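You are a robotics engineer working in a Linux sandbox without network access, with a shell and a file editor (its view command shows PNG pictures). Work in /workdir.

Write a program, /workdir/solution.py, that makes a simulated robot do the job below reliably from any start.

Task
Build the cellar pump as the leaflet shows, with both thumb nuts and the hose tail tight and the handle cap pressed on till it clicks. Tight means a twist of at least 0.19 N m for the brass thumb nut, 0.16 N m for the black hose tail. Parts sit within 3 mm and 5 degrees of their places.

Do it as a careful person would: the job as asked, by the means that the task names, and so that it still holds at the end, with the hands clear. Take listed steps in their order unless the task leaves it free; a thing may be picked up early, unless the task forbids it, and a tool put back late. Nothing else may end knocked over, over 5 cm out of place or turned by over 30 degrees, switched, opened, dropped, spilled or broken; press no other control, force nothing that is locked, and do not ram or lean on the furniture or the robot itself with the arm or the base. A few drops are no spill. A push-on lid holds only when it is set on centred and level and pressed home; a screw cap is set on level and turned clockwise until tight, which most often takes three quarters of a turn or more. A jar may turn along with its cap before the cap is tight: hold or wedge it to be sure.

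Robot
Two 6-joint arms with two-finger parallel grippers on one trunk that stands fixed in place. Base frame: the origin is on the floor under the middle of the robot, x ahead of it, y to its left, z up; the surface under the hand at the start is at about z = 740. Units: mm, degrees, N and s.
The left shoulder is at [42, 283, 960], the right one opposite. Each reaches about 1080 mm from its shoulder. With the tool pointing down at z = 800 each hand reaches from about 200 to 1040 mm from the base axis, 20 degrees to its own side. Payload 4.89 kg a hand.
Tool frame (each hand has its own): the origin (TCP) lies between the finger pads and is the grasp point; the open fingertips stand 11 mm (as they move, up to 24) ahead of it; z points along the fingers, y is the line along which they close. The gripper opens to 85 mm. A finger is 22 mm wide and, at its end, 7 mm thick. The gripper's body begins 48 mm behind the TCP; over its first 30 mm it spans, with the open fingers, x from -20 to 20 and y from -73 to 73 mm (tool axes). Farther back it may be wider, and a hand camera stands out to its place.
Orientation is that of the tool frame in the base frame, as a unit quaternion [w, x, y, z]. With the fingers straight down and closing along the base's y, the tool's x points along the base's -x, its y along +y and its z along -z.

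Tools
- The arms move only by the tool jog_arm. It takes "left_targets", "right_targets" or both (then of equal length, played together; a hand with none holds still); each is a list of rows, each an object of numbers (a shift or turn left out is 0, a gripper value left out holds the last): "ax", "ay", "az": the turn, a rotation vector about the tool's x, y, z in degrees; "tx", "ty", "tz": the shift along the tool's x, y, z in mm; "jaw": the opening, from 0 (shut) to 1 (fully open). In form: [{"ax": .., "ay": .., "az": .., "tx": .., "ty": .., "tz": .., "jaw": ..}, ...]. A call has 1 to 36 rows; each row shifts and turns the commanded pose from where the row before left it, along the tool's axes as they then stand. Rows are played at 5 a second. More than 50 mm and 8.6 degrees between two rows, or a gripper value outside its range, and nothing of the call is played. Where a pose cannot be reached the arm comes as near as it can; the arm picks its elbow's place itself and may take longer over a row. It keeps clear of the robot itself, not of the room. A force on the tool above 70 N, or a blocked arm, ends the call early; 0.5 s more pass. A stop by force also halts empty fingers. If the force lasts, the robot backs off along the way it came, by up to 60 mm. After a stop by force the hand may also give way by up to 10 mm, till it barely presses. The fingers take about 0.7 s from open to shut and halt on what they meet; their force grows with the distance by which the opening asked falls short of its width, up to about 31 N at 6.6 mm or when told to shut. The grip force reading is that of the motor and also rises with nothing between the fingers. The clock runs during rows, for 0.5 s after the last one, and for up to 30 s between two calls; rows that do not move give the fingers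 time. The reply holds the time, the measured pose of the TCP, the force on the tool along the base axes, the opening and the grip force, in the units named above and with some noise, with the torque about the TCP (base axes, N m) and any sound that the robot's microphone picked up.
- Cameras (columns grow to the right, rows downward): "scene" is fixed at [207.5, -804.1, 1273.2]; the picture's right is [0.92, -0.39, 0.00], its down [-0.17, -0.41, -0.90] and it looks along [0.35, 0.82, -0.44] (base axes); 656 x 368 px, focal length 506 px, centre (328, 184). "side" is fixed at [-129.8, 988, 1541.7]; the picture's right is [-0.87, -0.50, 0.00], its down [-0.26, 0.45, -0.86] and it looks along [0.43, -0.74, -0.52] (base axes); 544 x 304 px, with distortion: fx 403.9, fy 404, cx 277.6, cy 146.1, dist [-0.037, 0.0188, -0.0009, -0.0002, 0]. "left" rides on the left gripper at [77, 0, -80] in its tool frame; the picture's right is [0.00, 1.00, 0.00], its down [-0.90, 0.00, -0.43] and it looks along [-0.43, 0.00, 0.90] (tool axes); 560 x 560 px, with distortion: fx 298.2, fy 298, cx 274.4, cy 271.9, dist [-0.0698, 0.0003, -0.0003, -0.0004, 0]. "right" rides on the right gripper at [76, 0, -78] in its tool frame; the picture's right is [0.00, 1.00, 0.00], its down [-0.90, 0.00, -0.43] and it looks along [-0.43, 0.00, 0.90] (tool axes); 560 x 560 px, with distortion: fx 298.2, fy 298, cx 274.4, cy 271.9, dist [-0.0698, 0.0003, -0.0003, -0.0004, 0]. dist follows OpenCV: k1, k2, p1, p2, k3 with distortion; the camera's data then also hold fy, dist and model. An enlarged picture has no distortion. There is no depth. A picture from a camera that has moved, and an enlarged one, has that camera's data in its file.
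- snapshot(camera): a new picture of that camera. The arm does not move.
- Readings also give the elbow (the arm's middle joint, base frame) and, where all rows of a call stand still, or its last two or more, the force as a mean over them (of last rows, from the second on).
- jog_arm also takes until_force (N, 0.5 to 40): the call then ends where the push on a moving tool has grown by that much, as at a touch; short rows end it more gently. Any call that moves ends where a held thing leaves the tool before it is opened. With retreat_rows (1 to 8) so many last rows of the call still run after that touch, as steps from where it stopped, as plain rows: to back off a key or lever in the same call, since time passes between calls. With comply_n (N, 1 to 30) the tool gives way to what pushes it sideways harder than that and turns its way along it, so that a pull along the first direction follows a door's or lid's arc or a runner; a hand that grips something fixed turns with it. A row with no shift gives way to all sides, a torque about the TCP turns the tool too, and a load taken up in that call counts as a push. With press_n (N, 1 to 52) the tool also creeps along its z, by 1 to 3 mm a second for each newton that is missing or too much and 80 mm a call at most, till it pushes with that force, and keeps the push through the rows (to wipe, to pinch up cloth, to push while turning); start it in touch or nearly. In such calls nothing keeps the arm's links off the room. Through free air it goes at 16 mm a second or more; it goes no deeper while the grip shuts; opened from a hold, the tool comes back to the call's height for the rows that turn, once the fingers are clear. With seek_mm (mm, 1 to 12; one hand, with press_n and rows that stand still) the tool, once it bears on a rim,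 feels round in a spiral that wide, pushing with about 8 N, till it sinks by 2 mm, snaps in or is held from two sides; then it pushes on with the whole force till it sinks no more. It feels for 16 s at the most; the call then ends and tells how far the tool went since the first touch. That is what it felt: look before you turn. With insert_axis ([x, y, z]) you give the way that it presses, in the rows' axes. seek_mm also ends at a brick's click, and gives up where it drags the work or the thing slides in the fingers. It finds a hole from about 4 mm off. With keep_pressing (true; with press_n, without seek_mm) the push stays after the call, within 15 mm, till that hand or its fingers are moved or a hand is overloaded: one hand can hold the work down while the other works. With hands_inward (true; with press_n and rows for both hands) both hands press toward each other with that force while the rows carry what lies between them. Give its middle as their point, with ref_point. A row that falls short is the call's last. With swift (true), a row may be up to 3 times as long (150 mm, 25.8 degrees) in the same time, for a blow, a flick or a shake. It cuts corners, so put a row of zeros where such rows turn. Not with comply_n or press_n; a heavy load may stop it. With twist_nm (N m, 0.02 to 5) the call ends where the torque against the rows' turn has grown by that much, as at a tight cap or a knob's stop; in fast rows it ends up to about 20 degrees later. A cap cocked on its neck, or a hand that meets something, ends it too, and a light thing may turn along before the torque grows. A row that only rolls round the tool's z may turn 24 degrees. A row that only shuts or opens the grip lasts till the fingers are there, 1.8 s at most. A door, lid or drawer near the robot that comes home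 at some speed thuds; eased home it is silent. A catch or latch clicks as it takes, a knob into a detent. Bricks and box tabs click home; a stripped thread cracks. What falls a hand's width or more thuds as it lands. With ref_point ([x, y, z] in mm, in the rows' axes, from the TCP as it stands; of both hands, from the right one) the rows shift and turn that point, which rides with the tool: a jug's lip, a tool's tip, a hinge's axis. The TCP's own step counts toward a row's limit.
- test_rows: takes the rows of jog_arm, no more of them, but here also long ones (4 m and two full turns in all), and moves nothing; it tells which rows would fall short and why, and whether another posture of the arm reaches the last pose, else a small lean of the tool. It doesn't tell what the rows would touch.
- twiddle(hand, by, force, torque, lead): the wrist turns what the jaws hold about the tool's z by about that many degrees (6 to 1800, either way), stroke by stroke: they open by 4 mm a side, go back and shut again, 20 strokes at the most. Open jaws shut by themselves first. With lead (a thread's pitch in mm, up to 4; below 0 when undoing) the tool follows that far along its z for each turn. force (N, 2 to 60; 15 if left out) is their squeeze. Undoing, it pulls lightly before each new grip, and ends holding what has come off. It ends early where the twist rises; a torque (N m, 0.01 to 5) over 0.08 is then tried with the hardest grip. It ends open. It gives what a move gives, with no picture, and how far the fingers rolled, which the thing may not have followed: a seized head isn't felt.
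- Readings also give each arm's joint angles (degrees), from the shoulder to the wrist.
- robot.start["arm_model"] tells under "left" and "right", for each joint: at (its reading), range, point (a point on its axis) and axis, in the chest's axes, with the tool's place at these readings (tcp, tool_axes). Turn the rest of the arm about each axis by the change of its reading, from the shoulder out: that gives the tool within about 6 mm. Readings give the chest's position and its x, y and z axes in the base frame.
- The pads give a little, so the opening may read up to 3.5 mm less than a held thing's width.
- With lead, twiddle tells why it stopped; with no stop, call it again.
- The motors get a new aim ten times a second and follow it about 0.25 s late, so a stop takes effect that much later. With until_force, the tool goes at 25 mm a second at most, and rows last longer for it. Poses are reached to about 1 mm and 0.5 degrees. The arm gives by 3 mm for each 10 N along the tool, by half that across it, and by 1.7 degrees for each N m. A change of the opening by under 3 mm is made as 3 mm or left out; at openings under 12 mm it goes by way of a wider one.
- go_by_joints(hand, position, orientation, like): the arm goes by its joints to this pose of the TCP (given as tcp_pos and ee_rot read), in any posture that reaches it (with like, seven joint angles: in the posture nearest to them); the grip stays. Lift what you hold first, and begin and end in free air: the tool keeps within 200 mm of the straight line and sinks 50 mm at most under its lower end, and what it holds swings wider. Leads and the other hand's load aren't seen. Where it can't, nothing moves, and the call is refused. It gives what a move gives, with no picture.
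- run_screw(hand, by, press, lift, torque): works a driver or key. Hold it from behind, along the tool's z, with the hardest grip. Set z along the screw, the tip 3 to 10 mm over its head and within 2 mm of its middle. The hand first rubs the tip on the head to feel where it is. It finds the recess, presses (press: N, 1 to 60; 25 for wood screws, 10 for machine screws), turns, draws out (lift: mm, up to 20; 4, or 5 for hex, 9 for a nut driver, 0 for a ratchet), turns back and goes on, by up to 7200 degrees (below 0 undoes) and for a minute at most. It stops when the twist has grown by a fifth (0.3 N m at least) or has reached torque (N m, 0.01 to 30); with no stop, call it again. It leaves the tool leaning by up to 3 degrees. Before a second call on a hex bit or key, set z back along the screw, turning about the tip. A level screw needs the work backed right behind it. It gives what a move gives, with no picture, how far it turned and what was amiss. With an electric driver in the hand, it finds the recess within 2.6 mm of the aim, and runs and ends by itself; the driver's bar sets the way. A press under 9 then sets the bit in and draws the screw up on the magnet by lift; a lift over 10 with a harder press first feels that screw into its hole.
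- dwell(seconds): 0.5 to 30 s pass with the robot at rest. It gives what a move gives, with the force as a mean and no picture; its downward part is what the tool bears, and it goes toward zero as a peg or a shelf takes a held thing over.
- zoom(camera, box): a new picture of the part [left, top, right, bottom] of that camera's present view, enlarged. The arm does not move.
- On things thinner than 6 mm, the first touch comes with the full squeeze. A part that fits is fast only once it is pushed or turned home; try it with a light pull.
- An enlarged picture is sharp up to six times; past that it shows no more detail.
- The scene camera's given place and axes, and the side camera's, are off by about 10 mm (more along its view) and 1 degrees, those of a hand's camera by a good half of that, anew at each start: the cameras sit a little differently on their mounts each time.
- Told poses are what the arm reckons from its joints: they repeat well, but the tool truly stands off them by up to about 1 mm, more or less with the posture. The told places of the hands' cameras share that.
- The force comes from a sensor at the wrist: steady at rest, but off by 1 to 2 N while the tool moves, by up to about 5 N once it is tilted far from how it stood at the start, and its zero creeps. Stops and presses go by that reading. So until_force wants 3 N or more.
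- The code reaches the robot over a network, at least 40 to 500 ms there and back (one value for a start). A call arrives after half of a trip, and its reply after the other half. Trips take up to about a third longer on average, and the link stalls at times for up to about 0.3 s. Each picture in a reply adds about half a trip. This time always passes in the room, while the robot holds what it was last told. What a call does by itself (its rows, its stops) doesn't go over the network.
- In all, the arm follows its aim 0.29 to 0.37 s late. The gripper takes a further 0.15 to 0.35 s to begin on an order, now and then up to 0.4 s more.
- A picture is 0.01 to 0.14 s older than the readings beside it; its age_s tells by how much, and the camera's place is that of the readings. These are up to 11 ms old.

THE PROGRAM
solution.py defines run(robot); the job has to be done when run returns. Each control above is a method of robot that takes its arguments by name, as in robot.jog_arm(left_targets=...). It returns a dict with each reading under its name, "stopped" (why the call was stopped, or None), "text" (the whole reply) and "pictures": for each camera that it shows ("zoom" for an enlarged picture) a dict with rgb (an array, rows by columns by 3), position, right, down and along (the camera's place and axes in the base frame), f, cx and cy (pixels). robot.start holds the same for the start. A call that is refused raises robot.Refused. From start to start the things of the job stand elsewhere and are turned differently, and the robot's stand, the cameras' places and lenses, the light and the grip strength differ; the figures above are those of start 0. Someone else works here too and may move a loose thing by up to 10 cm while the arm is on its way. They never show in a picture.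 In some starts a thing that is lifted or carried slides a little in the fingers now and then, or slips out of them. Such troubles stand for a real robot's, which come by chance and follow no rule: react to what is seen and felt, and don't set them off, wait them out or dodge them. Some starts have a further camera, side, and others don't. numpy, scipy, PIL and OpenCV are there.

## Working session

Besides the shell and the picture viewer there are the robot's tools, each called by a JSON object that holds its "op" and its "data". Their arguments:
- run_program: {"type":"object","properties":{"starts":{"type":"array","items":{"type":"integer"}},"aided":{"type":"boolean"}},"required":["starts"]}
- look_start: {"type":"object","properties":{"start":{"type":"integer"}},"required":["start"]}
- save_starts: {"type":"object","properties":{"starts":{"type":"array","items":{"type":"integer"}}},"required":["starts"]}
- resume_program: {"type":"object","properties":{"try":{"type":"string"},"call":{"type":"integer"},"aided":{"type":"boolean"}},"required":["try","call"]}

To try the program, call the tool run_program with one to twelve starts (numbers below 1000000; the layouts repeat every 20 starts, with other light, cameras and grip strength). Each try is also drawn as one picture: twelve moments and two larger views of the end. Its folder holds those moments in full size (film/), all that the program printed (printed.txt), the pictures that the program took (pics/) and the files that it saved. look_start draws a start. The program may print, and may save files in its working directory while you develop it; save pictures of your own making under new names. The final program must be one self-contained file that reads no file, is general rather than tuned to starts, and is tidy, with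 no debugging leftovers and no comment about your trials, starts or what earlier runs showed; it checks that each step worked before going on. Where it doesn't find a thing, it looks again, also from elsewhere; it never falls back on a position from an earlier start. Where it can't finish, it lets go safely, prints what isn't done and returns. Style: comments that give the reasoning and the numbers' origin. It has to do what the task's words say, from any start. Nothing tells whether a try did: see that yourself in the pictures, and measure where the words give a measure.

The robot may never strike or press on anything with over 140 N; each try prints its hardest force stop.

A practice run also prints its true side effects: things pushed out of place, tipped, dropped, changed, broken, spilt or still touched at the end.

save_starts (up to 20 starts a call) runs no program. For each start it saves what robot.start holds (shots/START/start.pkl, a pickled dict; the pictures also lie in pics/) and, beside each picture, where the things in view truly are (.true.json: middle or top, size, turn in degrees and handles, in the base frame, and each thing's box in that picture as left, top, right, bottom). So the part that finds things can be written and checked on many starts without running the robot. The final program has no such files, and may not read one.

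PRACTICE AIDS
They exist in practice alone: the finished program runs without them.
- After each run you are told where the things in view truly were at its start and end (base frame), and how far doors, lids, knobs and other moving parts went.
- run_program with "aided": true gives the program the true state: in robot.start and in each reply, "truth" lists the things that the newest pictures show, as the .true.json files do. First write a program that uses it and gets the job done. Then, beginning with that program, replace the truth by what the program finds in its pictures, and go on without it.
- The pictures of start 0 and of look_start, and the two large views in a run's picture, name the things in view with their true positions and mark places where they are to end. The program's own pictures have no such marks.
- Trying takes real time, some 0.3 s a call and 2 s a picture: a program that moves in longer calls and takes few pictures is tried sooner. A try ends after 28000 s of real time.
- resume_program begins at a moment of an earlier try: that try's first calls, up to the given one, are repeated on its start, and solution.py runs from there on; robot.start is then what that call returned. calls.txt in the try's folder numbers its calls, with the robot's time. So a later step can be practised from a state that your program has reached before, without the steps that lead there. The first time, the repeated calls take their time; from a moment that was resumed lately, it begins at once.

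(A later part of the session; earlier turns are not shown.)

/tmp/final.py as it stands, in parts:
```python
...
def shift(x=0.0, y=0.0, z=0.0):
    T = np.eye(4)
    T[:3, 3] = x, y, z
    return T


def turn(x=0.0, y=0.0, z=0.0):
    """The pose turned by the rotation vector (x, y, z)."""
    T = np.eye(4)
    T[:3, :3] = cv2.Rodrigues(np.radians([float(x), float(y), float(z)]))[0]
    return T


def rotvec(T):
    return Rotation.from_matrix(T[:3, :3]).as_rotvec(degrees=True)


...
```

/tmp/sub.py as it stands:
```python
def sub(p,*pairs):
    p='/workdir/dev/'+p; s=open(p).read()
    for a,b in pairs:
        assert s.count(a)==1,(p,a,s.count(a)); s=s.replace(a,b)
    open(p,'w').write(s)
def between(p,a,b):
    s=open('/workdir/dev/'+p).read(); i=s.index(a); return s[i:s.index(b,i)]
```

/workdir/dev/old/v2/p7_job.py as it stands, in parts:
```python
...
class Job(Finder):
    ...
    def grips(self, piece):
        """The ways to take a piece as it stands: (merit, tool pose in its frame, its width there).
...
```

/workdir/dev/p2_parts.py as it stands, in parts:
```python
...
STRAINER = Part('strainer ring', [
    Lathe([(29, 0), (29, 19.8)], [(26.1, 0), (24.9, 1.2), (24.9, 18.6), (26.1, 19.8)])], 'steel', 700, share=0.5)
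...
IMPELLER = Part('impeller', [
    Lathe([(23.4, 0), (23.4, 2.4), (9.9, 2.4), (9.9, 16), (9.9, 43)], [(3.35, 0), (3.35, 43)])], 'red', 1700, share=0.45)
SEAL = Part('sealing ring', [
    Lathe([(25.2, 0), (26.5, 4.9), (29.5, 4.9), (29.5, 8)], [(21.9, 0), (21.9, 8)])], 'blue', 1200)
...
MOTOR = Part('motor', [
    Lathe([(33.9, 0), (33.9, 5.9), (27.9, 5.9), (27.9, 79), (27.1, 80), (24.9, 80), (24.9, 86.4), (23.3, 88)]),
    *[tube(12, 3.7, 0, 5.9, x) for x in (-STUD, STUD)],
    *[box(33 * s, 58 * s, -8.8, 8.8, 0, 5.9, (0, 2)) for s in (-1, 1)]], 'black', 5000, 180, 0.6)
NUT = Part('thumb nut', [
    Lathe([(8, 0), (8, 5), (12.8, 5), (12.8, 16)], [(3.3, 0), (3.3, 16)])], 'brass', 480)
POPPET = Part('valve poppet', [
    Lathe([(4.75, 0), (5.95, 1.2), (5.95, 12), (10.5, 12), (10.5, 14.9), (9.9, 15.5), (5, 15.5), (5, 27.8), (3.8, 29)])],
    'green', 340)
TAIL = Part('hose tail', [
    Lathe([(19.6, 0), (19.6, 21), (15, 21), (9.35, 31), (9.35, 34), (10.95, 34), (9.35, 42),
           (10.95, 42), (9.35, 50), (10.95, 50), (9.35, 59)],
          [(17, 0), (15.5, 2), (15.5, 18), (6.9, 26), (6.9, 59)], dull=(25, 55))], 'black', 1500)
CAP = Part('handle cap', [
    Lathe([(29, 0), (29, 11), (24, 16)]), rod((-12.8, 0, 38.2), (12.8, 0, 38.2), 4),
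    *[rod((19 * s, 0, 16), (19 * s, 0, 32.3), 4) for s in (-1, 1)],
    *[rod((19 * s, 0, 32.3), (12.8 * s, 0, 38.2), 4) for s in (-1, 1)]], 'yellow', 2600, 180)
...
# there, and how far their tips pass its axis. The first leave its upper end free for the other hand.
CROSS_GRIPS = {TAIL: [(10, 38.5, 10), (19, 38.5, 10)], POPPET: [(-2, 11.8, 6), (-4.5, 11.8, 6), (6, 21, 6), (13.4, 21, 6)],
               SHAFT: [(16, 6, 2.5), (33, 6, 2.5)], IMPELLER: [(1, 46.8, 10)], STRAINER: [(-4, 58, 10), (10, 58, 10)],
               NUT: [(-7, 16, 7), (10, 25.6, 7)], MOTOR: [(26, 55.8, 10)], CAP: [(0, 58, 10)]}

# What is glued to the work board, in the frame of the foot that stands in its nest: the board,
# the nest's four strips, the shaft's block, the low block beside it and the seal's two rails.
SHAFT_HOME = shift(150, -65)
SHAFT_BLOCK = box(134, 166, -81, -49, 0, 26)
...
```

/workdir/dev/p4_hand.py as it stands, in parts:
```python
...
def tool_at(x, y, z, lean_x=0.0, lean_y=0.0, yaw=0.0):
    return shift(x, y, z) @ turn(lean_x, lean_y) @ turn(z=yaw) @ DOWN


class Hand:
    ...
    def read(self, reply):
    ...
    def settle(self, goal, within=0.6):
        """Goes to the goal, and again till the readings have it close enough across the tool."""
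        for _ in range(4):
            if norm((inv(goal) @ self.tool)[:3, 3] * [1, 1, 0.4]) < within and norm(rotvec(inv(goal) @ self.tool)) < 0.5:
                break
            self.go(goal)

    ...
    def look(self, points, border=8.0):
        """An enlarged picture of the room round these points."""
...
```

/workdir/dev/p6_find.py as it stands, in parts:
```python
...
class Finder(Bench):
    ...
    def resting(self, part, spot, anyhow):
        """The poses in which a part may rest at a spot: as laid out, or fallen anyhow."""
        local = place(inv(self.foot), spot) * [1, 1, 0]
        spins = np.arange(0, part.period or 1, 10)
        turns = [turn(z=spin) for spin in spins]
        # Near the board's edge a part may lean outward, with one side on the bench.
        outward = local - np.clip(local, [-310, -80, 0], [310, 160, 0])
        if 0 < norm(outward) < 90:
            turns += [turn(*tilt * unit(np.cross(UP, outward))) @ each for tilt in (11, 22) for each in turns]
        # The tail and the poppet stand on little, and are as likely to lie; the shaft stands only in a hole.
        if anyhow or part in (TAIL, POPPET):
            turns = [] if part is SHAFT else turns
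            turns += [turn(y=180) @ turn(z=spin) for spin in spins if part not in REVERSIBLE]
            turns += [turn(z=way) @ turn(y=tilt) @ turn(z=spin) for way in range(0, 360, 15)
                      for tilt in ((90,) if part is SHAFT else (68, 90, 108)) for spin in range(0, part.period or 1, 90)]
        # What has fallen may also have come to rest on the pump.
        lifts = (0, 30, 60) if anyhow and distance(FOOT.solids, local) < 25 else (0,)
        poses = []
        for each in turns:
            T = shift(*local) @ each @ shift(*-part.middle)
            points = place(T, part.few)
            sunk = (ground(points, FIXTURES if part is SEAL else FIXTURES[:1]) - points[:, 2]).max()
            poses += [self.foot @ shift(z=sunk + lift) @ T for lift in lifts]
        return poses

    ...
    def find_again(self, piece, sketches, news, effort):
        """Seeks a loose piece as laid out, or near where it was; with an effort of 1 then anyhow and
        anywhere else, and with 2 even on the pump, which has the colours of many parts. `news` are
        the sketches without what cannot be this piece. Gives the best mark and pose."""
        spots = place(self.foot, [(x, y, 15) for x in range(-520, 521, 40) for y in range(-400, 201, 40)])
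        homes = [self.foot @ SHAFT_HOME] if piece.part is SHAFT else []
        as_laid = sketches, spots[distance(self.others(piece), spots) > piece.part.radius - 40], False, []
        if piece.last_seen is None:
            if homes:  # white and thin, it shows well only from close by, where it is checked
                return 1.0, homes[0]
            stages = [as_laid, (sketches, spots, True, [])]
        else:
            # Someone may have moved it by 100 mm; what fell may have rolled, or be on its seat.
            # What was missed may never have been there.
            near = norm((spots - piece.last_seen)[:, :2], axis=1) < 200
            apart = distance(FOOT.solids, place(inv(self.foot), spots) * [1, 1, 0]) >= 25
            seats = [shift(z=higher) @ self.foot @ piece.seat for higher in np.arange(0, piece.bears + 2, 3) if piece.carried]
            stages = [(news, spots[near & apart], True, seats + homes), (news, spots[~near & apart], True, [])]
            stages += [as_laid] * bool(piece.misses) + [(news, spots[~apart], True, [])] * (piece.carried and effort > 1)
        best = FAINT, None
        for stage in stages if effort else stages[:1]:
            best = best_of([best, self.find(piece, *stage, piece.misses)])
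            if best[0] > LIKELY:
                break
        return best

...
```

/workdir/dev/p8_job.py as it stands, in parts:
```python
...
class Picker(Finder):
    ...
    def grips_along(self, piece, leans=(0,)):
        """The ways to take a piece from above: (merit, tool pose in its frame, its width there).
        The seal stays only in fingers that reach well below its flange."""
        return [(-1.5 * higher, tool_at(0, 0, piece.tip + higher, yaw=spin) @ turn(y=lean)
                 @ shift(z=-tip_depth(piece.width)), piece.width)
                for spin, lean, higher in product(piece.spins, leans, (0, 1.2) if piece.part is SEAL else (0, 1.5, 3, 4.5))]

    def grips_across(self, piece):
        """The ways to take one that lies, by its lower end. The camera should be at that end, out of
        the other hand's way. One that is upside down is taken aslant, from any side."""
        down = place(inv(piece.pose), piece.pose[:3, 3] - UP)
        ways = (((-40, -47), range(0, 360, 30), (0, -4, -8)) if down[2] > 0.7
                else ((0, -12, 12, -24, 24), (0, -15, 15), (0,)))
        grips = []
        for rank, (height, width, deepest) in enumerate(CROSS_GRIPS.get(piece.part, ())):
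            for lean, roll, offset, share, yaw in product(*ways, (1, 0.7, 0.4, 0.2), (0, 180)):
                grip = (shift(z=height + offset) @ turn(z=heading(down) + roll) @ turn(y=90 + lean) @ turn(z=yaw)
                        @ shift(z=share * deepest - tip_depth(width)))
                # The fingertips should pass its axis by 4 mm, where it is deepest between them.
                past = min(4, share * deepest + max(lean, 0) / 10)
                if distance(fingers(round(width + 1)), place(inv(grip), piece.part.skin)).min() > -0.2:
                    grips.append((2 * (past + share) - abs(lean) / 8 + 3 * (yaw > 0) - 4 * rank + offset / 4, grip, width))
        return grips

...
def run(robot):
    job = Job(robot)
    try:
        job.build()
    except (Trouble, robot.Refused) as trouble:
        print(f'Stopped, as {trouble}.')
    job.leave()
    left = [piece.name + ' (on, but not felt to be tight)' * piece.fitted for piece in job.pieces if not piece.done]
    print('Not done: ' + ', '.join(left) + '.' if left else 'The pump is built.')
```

```bash
cd /workdir; cat > dev/head.py <<'EOF'
"""Builds the cellar pump in the leaflet's order: strainer, casing, shaft, impeller, seal, motor,
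two thumb nuts, poppet, hose tail and handle cap.

Each part has a model of simple solids, whose edges are fitted to enlarged pictures from the hands'
cameras. The same fit finds a part on the bench, tells how it sits in the fingers and checks it on
its seat. The fits are good to half a millimetre once each camera has been calibrated on the pump's
foot. Parts are lowered by feel; one that lies is passed to the other hand, which stands it up.
A step that goes wrong is taken up again from a new look."""

from copy import copy
from functools import lru_cache
from itertools import islice, product

import cv2
import numpy as np
from numpy.linalg import inv, norm
from scipy.optimize import least_squares
from scipy.spatial.transform import Rotation
EOF
cat > /tmp/e.py <<'EOF'
exec(open('/workdir/dev/sub.py').read())
sub('p2_parts.py',
("(9.9, 16), (9.9, 43)], [(3.35, 0), (3.35, 43)])], 'red', 1700, share=0.45)","(9.9, 16), (9.9, 43)], [(3.35, 0), (3.35, 43)])],\n    'red', 1700, share=0.45)"),
("(10.5, 14.9), (9.9, 15.5), (5, 15.5), (5, 27.8), (3.8, 29)])],\n    'green', 340)","(10.5, 14.9), (9.9, 15.5),\n           (5, 15.5), (5, 27.8), (3.8, 29)])], 'green', 340)"),
(between('p2_parts.py','CROSS_GRIPS = {','\n\n# What is glued'),
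'''CROSS_GRIPS = {TAIL: [(10, 38.5, 10), (19, 38.5, 10)],
               POPPET: [(-2, 11.8, 6), (-4.5, 11.8, 6), (6, 21, 6), (13.4, 21, 6)],
               SHAFT: [(16, 6, 2.5), (33, 6, 2.5)], IMPELLER: [(1, 46.8, 10)], STRAINER: [(-4, 58, 10), (10, 58, 10)],
               NUT: [(-7, 16, 7), (10, 25.6, 7)], MOTOR: [(26, 55.8, 10)], CAP: [(0, 58, 10)]}'''))
sub('p4_hand.py',
("""            if norm((inv(goal) @ self.tool)[:3, 3] * [1, 1, 0.4]) < within and norm(rotvec(inv(goal) @ self.tool)) < 0.5:
""","""            off = inv(goal) @ self.tool
            if norm(off[:3, 3] * [1, 1, 0.4]) < within and norm(rotvec(off)) < 0.5:
"""))
sub('p6_find.py',
("""            turns += [turn(z=way) @ turn(y=tilt) @ turn(z=spin) for way in range(0, 360, 15)
                      for tilt in ((90,) if part is SHAFT else (68, 90, 108)) for spin in range(0, part.period or 1, 90)]
""","""            tilts = (90,) if part is SHAFT else (68, 90, 108)
            turns += [turn(z=way) @ turn(y=tilt) @ turn(z=spin)
                      for way, tilt, spin in product(range(0, 360, 15), tilts, range(0, part.period or 1, 90))]
"""),
("""            seats = [shift(z=higher) @ self.foot @ piece.seat for higher in np.arange(0, piece.bears + 2, 3) if piece.carried]
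""","""            seats = [shift(z=higher) @ self.foot @ piece.seat
                     for higher in np.arange(0, piece.bears + 2, 3) if piece.carried]
"""),
("""            stages += [as_laid] * bool(piece.misses) + [(news, spots[~apart], True, [])] * (piece.carried and effort > 1)
""","""            if piece.misses:
                stages.append(as_laid)
            if piece.carried and effort > 1:
                stages.append((news, spots[~apart], True, []))
"""))
sub('p8_job.py',
("""        return [(-1.5 * higher, tool_at(""","""        heights = (0, 1.2) if piece.part is SEAL else (0, 1.5, 3, 4.5)
        return [(-1.5 * higher, tool_at("""),
("product(piece.spins, leans, (0, 1.2) if piece.part is SEAL else (0, 1.5, 3, 4.5))]","product(piece.spins, leans, heights)]"),
("""                    grips.append((2 * (past + share) - abs(lean) / 8 + 3 * (yaw > 0) - 4 * rank + offset / 4, grip, width))
""","""                    merit = 2 * (past + share) - abs(lean) / 8 + 3 * (yaw > 0) - 4 * rank + offset / 4
                    grips.append((merit, grip, width))
"""),
("""    left = [piece.name + ' (on, but not felt to be tight)' * piece.fitted for piece in job.pieces if not piece.done]
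""","""    left = [f'{piece.name} (on, but not felt to be tight)' if piece.fitted else piece.name
            for piece in job.pieces if not piece.done]
"""))
EOF
python3 /tmp/e.py; cd dev; python3 mock.py 10 drop=motor | cut -c1-200; cd ..; python3 dev/build.py
```

```text
== layout 10
With the motor: an arm was stopped: left the tool.
With the valve poppet: the valve poppet cannot be handed over.
The pump is built.
   t 759 [36, 28, 28, 27, 26, 47, 123, 131, 25, 69, 123, 28] calls 203 cpu 28 {'grip': (1.9, 197), 'bones/10': (30.4, 155), 'gripF': (16.7, 535), 'load': (21.0, 598), 'hands': (8.6, 588)} [0.0, 0.0, 0
2112 lines
```

{"op": "run_program", "data": {"starts": [44,46,47,48,50,52,56,59,70,76,77,79], "aided": true}}

```text
start 44: the program ran to its end; ended at 830 s after 368 calls; force stops 0; side effects: none; picture: runs/028_start44/film.png
truly, at the start (base frame, mm): slotted strainer ring middle [548.0, 177.0, 762.0], turned -96.0 degrees; yellow pump casing middle [754.0, 271.0, 774.0], turned -178.0 degrees; white ceramic shaft middle [595.0, -145.0, 785.0], turned -90.0 degrees; red impeller middle [674.0, -124.0, 773.0], turned 159.0 degrees; blue sealing ring middle [793.0, 155.0, 765.0], turned -90.0 degrees; pump motor middle [830.0, -314.0, 796.0], turned -111.0 degrees; green valve poppet middle [549.0, -205.0, 766.0], turned -156.0 degrees; brass thumb nut middle [831.0, 58.0, 760.0], turned -155.0 degrees; brass thumb nut middle [800.0, -27.0, 760.0], turned -90.0 degrees; black hose tail middle [638.0, -232.0, 769.0], turned -172.0 degrees; yellow handle cap middle [831.0, -141.0, 774.0], turned 95.0 degrees; pump foot middle [660.0, 5.0, 791.0], turned -90.0 degrees; pump work board middle [700.0, 5.0, 759.0], turned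 -90.0 degrees
truly, at the end (base frame, mm): slotted strainer ring middle [660.0, 5.0, 772.0], turned -66.0 degrees; yellow pump casing middle [637.0, 6.0, 804.0], turned -91.0 degrees; white ceramic shaft middle [660.0, 5.0, 799.0], turned -91.0 degrees; red impeller middle [660.0, 5.0, 807.0], turned 158.0 degrees; blue sealing ring middle [661.0, 6.0, 805.0], turned -179.0 degrees; pump motor middle [661.0, 5.0, 853.0], turned -91.0 degrees; green valve poppet middle [593.0, 7.0, 828.0], turned -156.0 degrees; brass thumb nut middle [661.0, 71.0, 823.0], turned -146.0 degrees; brass thumb nut middle [659.0, -61.0, 822.0], turned 160.0 degrees; black hose tail middle [592.0, 6.0, 842.0], turned -98.0 degrees; yellow handle cap middle [660.0, 5.0, 911.0], turned -91.0 degrees
With the casing: the casing has moved.
The pump is built.
sim 830 cpu 86 calls 368

start 46: the program ran to its end; ended at 740 s after 319 calls; force stops 0; side effects: none; picture: runs/028_start46/film.png
truly, at the start (base frame, mm): slotted strainer ring middle [605.0, 161.0, 762.0], turned -118.0 degrees; yellow pump casing middle [781.0, 284.0, 774.0], turned -30.0 degrees; white ceramic shaft middle [645.0, -195.0, 785.0], turned -90.0 degrees; red impeller middle [843.0, -199.0, 773.0], turned -167.0 degrees; blue sealing ring middle [843.0, 105.0, 765.0], turned -90.0 degrees; pump motor middle [837.0, -367.0, 796.0], turned 31.0 degrees; green valve poppet middle [573.0, -243.0, 754.0], turned -177.0 degrees; brass thumb nut middle [865.0, 11.0, 760.0], turned -80.0 degrees; brass thumb nut middle [849.0, -261.0, 760.0], turned -3.0 degrees; black hose tail middle [622.0, -315.0, 769.0], turned 97.0 degrees; yellow handle cap middle [821.0, -113.0, 774.0], turned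 117.0 degrees; pump foot middle [710.0, -45.0, 791.0], turned -90.0 degrees; pump work board middle [750.0, -45.0, 759.0], turned -90.0 degrees
truly, at the end (base frame, mm): slotted strainer ring middle [710.0, -46.0, 772.0], turned -90.0 degrees; yellow pump casing middle [686.0, -45.0, 804.0], turned -91.0 degrees; white ceramic shaft middle [709.0, -45.0, 799.0], turned -91.0 degrees; red impeller middle [709.0, -45.0, 807.0], turned -168.0 degrees; blue sealing ring middle [709.0, -45.0, 805.0], turned 179.0 degrees; pump motor middle [710.0, -45.0, 853.0], turned 89.0 degrees; green valve poppet middle [641.0, -43.0, 828.0], turned -177.0 degrees; brass thumb nut middle [711.0, 21.0, 824.0], turned 126.0 degrees; brass thumb nut middle [708.0, -111.0, 823.0], turned -49.0 degrees; black hose tail middle [641.0, -44.0, 842.0], turned -97.0 degrees; yellow handle cap middle [710.0, -46.0, 911.0], turned -91.0 degrees
With the handle cap: the handle cap is not where it was.
The pump is built.
sim 740 cpu 70 calls 319

start 47: the program ran to its end; ended at 328 s after 156 calls; force stops 0; side effects: spare sieve on the floor; picture: runs/028_start47/film.png
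truly, at the start (base frame, mm): slotted strainer ring middle [524.0, 229.0, 762.0], turned 115.0 degrees; yellow pump casing middle [627.0, 391.0, 774.0], turned -73.0 degrees; white ceramic shaft middle [545.0, -95.0, 785.0], turned -90.0 degrees; red impeller middle [637.0, -126.0, 773.0], turned 76.0 degrees; blue sealing ring middle [743.0, 205.0, 765.0], turned -90.0 degrees; pump motor middle [725.0, -195.0, 796.0], turned -90.0 degrees; green valve poppet middle [570.0, -156.0, 766.0], turned 38.0 degrees; brass thumb nut middle [694.0, 52.0, 760.0], turned -109.0 degrees; brass thumb nut middle [762.0, 114.0, 760.0], turned 118.0 degrees; black hose tail middle [528.0, -221.0, 769.0], turned -46.0 degrees; yellow handle cap middle [770.0, 1.0, 774.0], turned -16.0 degrees; pump foot middle [610.0, 55.0, 791.0], turned -90.0 degrees; pump work board middle [650.0, 55.0, 759.0], turned -90.0 degrees
truly, at the end (base frame, mm): slotted strainer ring middle [118.0, -142.0, 48.0], turned -140.0 degrees; yellow pump casing middle [627.0, 391.0, 774.0], turned -73.0 degrees; white ceramic shaft middle [545.0, -95.0, 785.0], turned -90.0 degrees; red impeller middle [637.0, -126.0, 773.0], turned 76.0 degrees; blue sealing ring middle [743.0, 205.0, 765.0], turned -90.0 degrees; pump motor middle [725.0, -195.0, 796.0], turned -90.0 degrees; green valve poppet middle [570.0, -156.0, 766.0], turned 38.0 degrees; brass thumb nut middle [694.0, 52.0, 760.0], turned -109.0 degrees; brass thumb nut middle [762.0, 114.0, 760.0], turned 118.0 degrees; black hose tail middle [525.0, -224.0, 769.0], turned -91.0 degrees; yellow handle cap middle [770.0, 1.0, 774.0], turned -16.0 degrees
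With the strainer ring: an arm was stopped: stopped in row 12 (left hand): the held thing left the tool; the commanded pose is now the measured one.
With the strainer ring: no grip on the strainer ring was found.
With the strainer ring: the strainer ring is not where it was.
With the strainer ring: the strainer ring is not where it was.
With the strainer ring: no grip on the strainer ring was found.
With the strainer ring: the strainer ring is not where it was.
With the strainer ring: the strainer ring is not where it was.
With the strainer ring: the strainer ring has moved.
Stopped, as the strainer ring failed 8 times.
Not done: strainer ring, casing, shaft, impeller, sealing ring, motor, thumb nut, thumb nut, valve poppet, hose tail, handle cap.
sim 328 cpu 141 calls 156

start 48: the program ran to its end; ended at 1118 s after 495 calls; force stops 0; side effects: none; picture: runs/028_start48/film.png
truly, at the start (base frame, mm): slotted strainer ring middle [472.0, 105.0, 762.0], turned 179.0 degrees; yellow pump casing middle [658.0, 203.0, 774.0], turned -15.0 degrees; white ceramic shaft middle [495.0, -245.0, 785.0], turned -90.0 degrees; red impeller middle [563.0, -280.0, 773.0], turned 41.0 degrees; blue sealing ring middle [693.0, 55.0, 765.0], turned -90.0 degrees; pump motor middle [687.0, -433.0, 796.0], turned -112.0 degrees; green valve poppet middle [457.0, -317.0, 766.0], turned -15.0 degrees; brass thumb nut middle [697.0, -116.0, 760.0], turned -170.0 degrees; brass thumb nut middle [648.0, -110.0, 760.0], turned -73.0 degrees; black hose tail middle [518.0, -410.0, 769.0], turned 23.0 degrees; yellow handle cap middle [667.0, -204.0, 774.0], turned -130.0 degrees; pump foot middle [560.0, -95.0, 791.0], turned -90.0 degrees; pump work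 board middle [600.0, -95.0, 759.0], turned -90.0 degrees; pump leaflet middle [879.0, -68.0, 873.0], turned -90.0 degrees
truly, at the end (base frame, mm): slotted strainer ring middle [559.0, -96.0, 772.0], turned -151.0 degrees; yellow pump casing middle [536.0, -95.0, 804.0], turned -90.0 degrees; white ceramic shaft middle [559.0, -95.0, 799.0], turned -97.0 degrees; red impeller middle [559.0, -94.0, 807.0], turned 41.0 degrees; blue sealing ring middle [559.0, -94.0, 805.0], turned 172.0 degrees; pump motor middle [560.0, -95.0, 853.0], turned -90.0 degrees; green valve poppet middle [491.0, -95.0, 828.0], turned -16.0 degrees; brass thumb nut middle [559.0, -161.0, 822.0], turned 65.0 degrees; brass thumb nut middle [559.0, -29.0, 823.0], turned 15.0 degrees; black hose tail middle [491.0, -95.0, 842.0], turned -69.0 degrees; yellow handle cap middle [560.0, -96.0, 911.0], turned -90.0 degrees
With the sealing ring: the sealing ring is not on its seat.
The pump is built.
sim 1118 cpu 82 calls 495

start 50: the program ran to its end; ended at 1092 s after 421 calls; force stops 0; side effects: none; picture: runs/028_start50/film.png
truly, at the start (base frame, mm): slotted strainer ring middle [486.0, 163.0, 761.0], turned 13.0 degrees; yellow pump casing middle [649.0, 297.0, 774.0], turned 55.0 degrees; white ceramic shaft middle [545.0, -145.0, 785.0], turned -90.0 degrees; red impeller middle [615.0, -168.0, 773.0], turned -166.0 degrees; blue sealing ring middle [743.0, 155.0, 765.0], turned -90.0 degrees; pump motor middle [722.0, -314.0, 796.0], turned -105.0 degrees; green valve poppet middle [567.0, -365.0, 750.0], turned -5.0 degrees; brass thumb nut middle [720.0, 93.0, 760.0], turned -74.0 degrees; brass thumb nut middle [786.0, 64.0, 760.0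], turned -115.0 degrees; black hose tail middle [481.0, -153.0, 762.0], turned 149.0 degrees; yellow handle cap middle [717.0, -68.0, 774.0], turned 87.0 degrees; pump foot middle [610.0, 5.0, 791.0], turned -90.0 degrees; pump work board middle [650.0, 5.0, 759.0], turned -90.0 degrees
truly, at the end (base frame, mm): slotted strainer ring middle [610.0, 6.0, 772.0], turned 41.0 degrees; yellow pump casing middle [586.0, 6.0, 804.0], turned -91.0 degrees; white ceramic shaft middle [609.0, 6.0, 799.0], turned -90.0 degrees; red impeller middle [609.0, 6.0, 807.0], turned -173.0 degrees; blue sealing ring middle [609.0, 6.0, 805.0], turned 10.0 degrees; pump motor middle [609.0, 6.0, 853.0], turned -91.0 degrees; green valve poppet middle [542.0, 6.0, 828.0], turned -156.0 degrees; brass thumb nut middle [610.0, 72.0, 822.0], turned 7.0 degrees; brass thumb nut middle [609.0, -60.0, 824.0], turned 21.0 degrees; black hose tail middle [542.0, 6.0, 842.0], turned -104.0 degrees; yellow handle cap middle [609.0, 6.0, 911.0], turned -90.0 degrees
With the sealing ring: the sealing ring is not on its seat.
With the motor: an arm was stopped: stopped in row 5 (right hand): the held thing left the tool; the commanded pose is now the measured one.
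The pump is built.
sim 1092 cpu 97 calls 421

start 52: the program ran to its end; ended at 782 s after 313 calls; force stops 0; side effects: none; picture: runs/028_start52/film.png
truly, at the start (base frame, mm): slotted strainer ring middle [645.0, 136.0, 762.0], turned 14.0 degrees; yellow pump casing middle [719.0, 297.0, 774.0], turned 159.0 degrees; white ceramic shaft middle [645.0, -195.0, 785.0], turned -90.0 degrees; red impeller middle [780.0, -179.0, 773.0], turned 49.0 degrees; blue sealing ring middle [843.0, 105.0, 765.0], turned -90.0 degrees; pump motor middle [763.0, -358.0, 796.0], turned -114.0 degrees; green valve poppet middle [551.0, -245.0, 754.0], turned -57.0 degrees; brass thumb nut middle [824.0, 18.0, 760.0], turned -15.0 degrees; brass thumb nut middle [806.0, -63.0, 760.0], turned -144.0 degrees; black hose tail middle [581.0, -480.0, 757.0], turned 43.0 degrees; yellow handle cap middle [867.0, -156.0, 774.0], turned -18.0 degrees; pump foot middle [710.0, -45.0, 791.0], turned -90.0 degrees; pump work board middle [750.0, -45.0, 759.0], turned -90.0 degrees
truly, at the end (base frame, mm): slotted strainer ring middle [709.0, -45.0, 772.0], turned 43.0 degrees; yellow pump casing middle [686.0, -45.0, 804.0], turned -90.0 degrees; white ceramic shaft middle [709.0, -45.0, 799.0], turned -90.0 degrees; red impeller middle [709.0, -44.0, 807.0], turned 49.0 degrees; blue sealing ring middle [709.0, -45.0, 805.0], turned 180.0 degrees; pump motor middle [710.0, -45.0, 853.0], turned -90.0 degrees; green valve poppet middle [641.0, -45.0, 828.0], turned -57.0 degrees; brass thumb nut middle [709.0, 21.0, 823.0], turned -95.0 degrees; brass thumb nut middle [709.0, -111.0, 822.0], turned 136.0 degrees; black hose tail middle [642.0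, -45.0, 842.0], turned -37.0 degrees; yellow handle cap middle [710.0, -45.0, 911.0], turned 90.0 degrees
With the casing: an arm was stopped: stopped in row 12 (left hand): the held thing left the tool; the commanded pose is now the measured one.
With the thumb nut: the thumb nut has moved.
The pump is built.
sim 782 cpu 87 calls 313

start 56: the program ran to its end; ended at 1011 s after 463 calls; force stops 0; side effects: none; picture: runs/028_start56/film.png
truly, at the start (base frame, mm): slotted strainer ring middle [582.0, 120.0, 760.0], turned -161.0 degrees; yellow pump casing middle [715.0, 241.0, 774.0], turned 74.0 degrees; white ceramic shaft middle [645.0, -195.0, 785.0], turned -90.0 degrees; red impeller middle [790.0, -234.0, 773.0], turned 84.0 degrees; blue sealing ring middle [843.0, 105.0, 765.0], turned -90.0 degrees; pump motor middle [833.0, -344.0, 796.0], turned 147.0 degrees; green valve poppet middle [609.0, -311.0, 766.0], turned -25.0 degrees; brass thumb nut middle [802.0, 31.0, 760.0], turned 6.0 degrees; brass thumb nut middle [802.0, -136.0, 760.0], turned -71.0 degrees; black hose tail middle [691.0, -388.0, 769.0], turned 163.0 degrees; yellow handle cap middle [872.0, -220.0, 774.0], turned -115.0 degrees; pump foot middle [710.0, -45.0, 791.0], turned -90.0 degrees; pump work board middle [750.0, -45.0, 759.0], turned -90.0 degrees
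truly, at the end (base frame, mm): slotted strainer ring middle [709.0, -45.0, 772.0], turned 126.0 degrees; yellow pump casing middle [686.0, -45.0, 804.0], turned -91.0 degrees; white ceramic shaft middle [710.0, -45.0, 799.0], turned -91.0 degrees; red impeller middle [710.0, -45.0, 807.0], turned 83.0 degrees; blue sealing ring middle [710.0, -45.0, 805.0], turned 179.0 degrees; pump motor middle [710.0, -45.0, 853.0], turned 89.0 degrees; green valve poppet middle [643.0, -44.0, 828.0], turned -25.0 degrees; brass thumb nut middle [710.0, 21.0, 824.0], turned -64.0 degrees; brass thumb nut middle [709.0, -111.0, 822.0], turned -142.0 degrees; black hose tail middle [642.0, -44.0, 842.0], turned 167.0 degrees; yellow handle cap middle [710.0, -45.0, 911.0], turned 90.0 degrees
With the strainer ring: the fingers met something on their way to the strainer ring.
Not done: thumb nut (on, but not felt to be tight).
sim 1010 cpu 71 calls 463

start 59: the program ran to its end; ended at 869 s after 387 calls; force stops 0; side effects: none; picture: runs/028_start59/film.png
truly, at the start (base frame, mm): slotted strainer ring middle [598.0, 178.0, 762.0], turned -59.0 degrees; yellow pump casing middle [727.0, 362.0, 773.0], turned -129.0 degrees; white ceramic shaft middle [645.0, -145.0, 785.0], turned -90.0 degrees; red impeller middle [730.0, -155.0, 773.0], turned -90.0 degrees; blue sealing ring middle [843.0, 155.0, 765.0], turned -90.0 degrees; pump motor middle [786.0, -311.0, 796.0], turned 57.0 degrees; green valve poppet middle [546.0, -195.0, 754.0], turned 65.0 degrees; brass thumb nut middle [803.0, 5.0, 760.0], turned 9.0 degrees; brass thumb nut middle [824.0, -191.0, 760.0], turned 156.0 degrees; black hose tail middle [573.0, -305.0, 761.0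], turned 68.0 degrees; yellow handle cap middle [828.0, -118.0, 774.0], turned -173.0 degrees; pump foot middle [710.0, 5.0, 791.0], turned -90.0 degrees; pump work board middle [750.0, 5.0, 759.0], turned -90.0 degrees
truly, at the end (base frame, mm): slotted strainer ring middle [710.0, 5.0, 772.0], turned -30.0 degrees; yellow pump casing middle [686.0, 5.0, 804.0], turned -91.0 degrees; white ceramic shaft middle [710.0, 5.0, 799.0], turned -91.0 degrees; red impeller middle [710.0, 6.0, 807.0], turned -91.0 degrees; blue sealing ring middle [710.0, 5.0, 805.0], turned -91.0 degrees; pump motor middle [710.0, 5.0, 853.0], turned 89.0 degrees; green valve poppet middle [642.0, 7.0, 828.0], turned 65.0 degrees; brass thumb nut middle [709.0, -61.0, 822.0], turned -132.0 degrees; brass thumb nut middle [711.0, 71.0, 823.0], turned 151.0 degrees; black hose tail middle [642.0, 6.0, 842.0], turned 122.0 degrees; yellow handle cap middle [710.0, 5.0, 911.0], turned 90.0 degrees
The pump is built.
sim 869 cpu 67 calls 387

start 70: the program ran to its end; ended at 1122 s after 493 calls; force stops 0; side effects: none; picture: runs/028_start70/film.png
truly, at the start (base frame, mm): slotted strainer ring middle [486.0, 163.0, 761.0], turned 13.0 degrees; yellow pump casing middle [649.0, 297.0, 774.0], turned 55.0 degrees; white ceramic shaft middle [545.0, -145.0, 785.0], turned -90.0 degrees; red impeller middle [615.0, -168.0, 773.0], turned -166.0 degrees; blue sealing ring middle [743.0, 155.0, 765.0], turned -90.0 degrees; pump motor middle [722.0, -314.0, 796.0], turned -105.0 degrees; green valve poppet middle [567.0, -365.0, 750.0], turned -5.0 degrees; brass thumb nut middle [720.0, 93.0, 760.0], turned -74.0 degrees; brass thumb nut middle [786.0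, 64.0, 760.0], turned -115.0 degrees; black hose tail middle [481.0, -153.0, 762.0], turned 149.0 degrees; yellow handle cap middle [717.0, -68.0, 774.0], turned 87.0 degrees; pump foot middle [610.0, 5.0, 791.0], turned -90.0 degrees; pump work board middle [650.0, 5.0, 759.0], turned -90.0 degrees; pump leaflet middle [922.0, 5.0, 873.0], turned -90.0 degrees
truly, at the end (base frame, mm): slotted strainer ring middle [610.0, 5.0, 772.0], turned 40.0 degrees; yellow pump casing middle [586.0, 5.0, 804.0], turned -91.0 degrees; white ceramic shaft middle [610.0, 5.0, 799.0], turned -92.0 degrees; red impeller middle [610.0, 6.0, 807.0], turned -167.0 degrees; blue sealing ring middle [610.0, 5.0, 805.0], turned -90.0 degrees; pump motor middle [610.0, 5.0, 853.0], turned -91.0 degrees; green valve poppet middle [542.0, 6.0, 828.0], turned 169.0 degrees; brass thumb nut middle [611.0, 71.0, 823.0], turned 37.0 degrees; brass thumb nut middle [608.0, -61.0, 823.0], turned -115.0 degrees; black hose tail middle [542.0, 6.0, 842.0], turned -105.0 degrees; yellow handle cap middle [610.0, 5.0, 911.0], turned 89.0 degrees
With the thumb nut: the thumb nut is not where it was.
With the valve poppet: the valve poppet cannot be handed over.
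The pump is built.
sim 1122 cpu 90 calls 493

start 76: the program ran to its end; ended at 833 s after 340 calls; force stops 0; side effects: none; picture: runs/028_start76/film.png
truly, at the start (base frame, mm): slotted strainer ring middle [582.0, 120.0, 760.0], turned -161.0 degrees; yellow pump casing middle [715.0, 241.0, 774.0], turned 74.0 degrees; white ceramic shaft middle [645.0, -195.0, 785.0], turned -90.0 degrees; red impeller middle [790.0, -234.0, 773.0], turned 84.0 degrees; blue sealing ring middle [843.0, 105.0, 765.0], turned -90.0 degrees; pump motor middle [833.0, -344.0, 796.0], turned 147.0 degrees; green valve poppet middle [609.0, -311.0, 766.0], turned -25.0 degrees; brass thumb nut middle [802.0, 31.0, 760.0], turned 6.0 degrees; brass thumb nut middle [802.0, -136.0, 760.0], turned -71.0 degrees; black hose tail middle [691.0, -388.0, 769.0], turned 163.0 degrees; yellow handle cap middle [872.0, -220.0, 774.0], turned -115.0 degrees; pump foot middle [710.0, -45.0, 791.0], turned -90.0 degrees
truly, at the end (base frame, mm): slotted strainer ring middle [710.0, -45.0, 772.0], turned -132.0 degrees; yellow pump casing middle [686.0, -45.0, 804.0], turned -90.0 degrees; white ceramic shaft middle [709.0, -44.0, 799.0], turned -90.0 degrees; red impeller middle [709.0, -44.0, 807.0], turned 84.0 degrees; blue sealing ring middle [709.0, -45.0, 805.0], turned 180.0 degrees; pump motor middle [710.0, -45.0, 853.0], turned 90.0 degrees; green valve poppet middle [642.0, -45.0, 828.0], turned -25.0 degrees; brass thumb nut middle [709.0, 21.0, 824.0], turned -132.0 degrees; brass thumb nut middle [709.0, -111.0, 823.0], turned -123.0 degrees; black hose tail middle [642.0, -44.0, 842.0], turned -154.0 degrees; yellow handle cap middle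 [710.0, -45.0, 911.0], turned -91.0 degrees
The pump is built.
sim 833 cpu 74 calls 340

start 77: the program ran to its end; ended at 850 s after 326 calls; force stops 0; side effects: none; picture: runs/028_start77/film.png
truly, at the start (base frame, mm): slotted strainer ring middle [574.0, 157.0, 762.0], turned -55.0 degrees; yellow pump casing middle [699.0, 284.0, 774.0], turned 7.0 degrees; white ceramic shaft middle [595.0, -195.0, 785.0], turned -90.0 degrees; red impeller middle [715.0, -209.0, 773.0], turned 44.0 degrees; blue sealing ring middle [793.0, 105.0, 765.0], turned -90.0 degrees; pump motor middle [681.0, -380.0, 796.0], turned 26.0 degrees; green valve poppet middle [645.0, -279.0, 766.0], turned 109.0 degrees; brass thumb nut middle [806.0, 166.0, 760.0], turned -130.0 degrees; brass thumb nut middle [771.0, 13.0, 760.0], turned -19.0 degrees; black hose tail middle [528.0, -251.0, 764.0], turned 146.0 degrees; yellow handle cap middle [832.0, -78.0, 774.0], turned 3.0 degrees; pump foot middle [660.0, -45.0, 791.0], turned -90.0 degrees; pump work board middle [700.0, -45.0, 759.0], turned -90.0 degrees
truly, at the end (base frame, mm): slotted strainer ring middle [660.0, -46.0, 772.0], turned -26.0 degrees; yellow pump casing middle [637.0, -45.0, 804.0], turned -90.0 degrees; white ceramic shaft middle [660.0, -45.0, 799.0], turned -90.0 degrees; red impeller middle [659.0, -45.0, 807.0], turned 44.0 degrees; blue sealing ring middle [660.0, -45.0, 805.0], turned 180.0 degrees; pump motor middle [660.0, -46.0, 853.0], turned 90.0 degrees; green valve poppet middle [592.0, -45.0, 828.0], turned 108.0 degrees; brass thumb nut middle [660.0, -111.0, 822.0], turned -176.0 degrees; brass thumb nut middle [660.0, 21.0, 823.0], turned -27.0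 degrees; black hose tail middle [592.0, -45.0, 842.0], turned -158.0 degrees; yellow handle cap middle [660.0, -46.0, 911.0], turned -90.0 degrees
With the hose tail: the hose tail is not where it was.
The pump is built.
sim 850 cpu 87 calls 326

start 79: the program ran to its end; ended at 876 s after 326 calls; force stops 0; side effects: none; picture: runs/028_start79/film.png
truly, at the start (base frame, mm): slotted strainer ring middle [598.0, 178.0, 762.0], turned -59.0 degrees; yellow pump casing middle [726.0, 362.0, 773.0], turned -129.0 degrees; white ceramic shaft middle [645.0, -145.0, 785.0], turned -90.0 degrees; red impeller middle [730.0, -155.0, 773.0], turned -90.0 degrees; blue sealing ring middle [843.0, 155.0, 765.0], turned -90.0 degrees; pump motor middle [786.0, -311.0, 796.0], turned 57.0 degrees; green valve poppet middle [546.0, -195.0, 754.0], turned 65.0 degrees; brass thumb nut middle [803.0, 5.0, 760.0], turned 9.0 degrees; brass thumb nut middle [824.0, -191.0, 760.0], turned 156.0 degrees; black hose tail middle [573.0, -305.0, 761.0], turned 68.0 degrees; yellow handle cap middle [828.0, -118.0, 774.0], turned -173.0 degrees; pump foot middle [710.0, 5.0, 791.0], turned -90.0 degrees; pump work board middle [750.0, 5.0, 759.0], turned -90.0 degrees
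truly, at the end (base frame, mm): slotted strainer ring middle [709.0, 5.0, 772.0], turned -29.0 degrees; yellow pump casing middle [686.0, 6.0, 804.0], turned -90.0 degrees; white ceramic shaft middle [709.0, 6.0, 799.0], turned -90.0 degrees; red impeller middle [710.0, 6.0, 807.0], turned -90.0 degrees; blue sealing ring middle [710.0, 6.0, 805.0], turned 0.0 degrees; pump motor middle [710.0, 5.0, 853.0], turned 90.0 degrees; green valve poppet middle [641.0, 6.0, 828.0], turned 65.0 degrees; brass thumb nut middle [709.0, -60.0, 822.0], turned -117.0 degrees; brass thumb nut middle [710.0, 72.0, 823.0], turned 88.0 degrees; black hose tail middle [642.0, 6.0, 842.0], turned 115.0 degrees; yellow handle cap middle [710.0, 5.0, 911.0], turned -89.0 degrees
With the strainer ring: the strainer ring has moved.
The pump is built.
sim 876 cpu 73 calls 326
```

```bash
cd /workdir; ls; ls runs | tail -20
```

```text
dev
pics
runs
shots
solution.py
start0
027_start40
027_start41
027_start42
027_start43
027_start45
027_start49
027_start51
027_start53
028_start44
028_start46
028_start47
028_start48
028_start50
028_start52
028_start56
028_start59
028_start70
028_start76
028_start77
028_start79
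```

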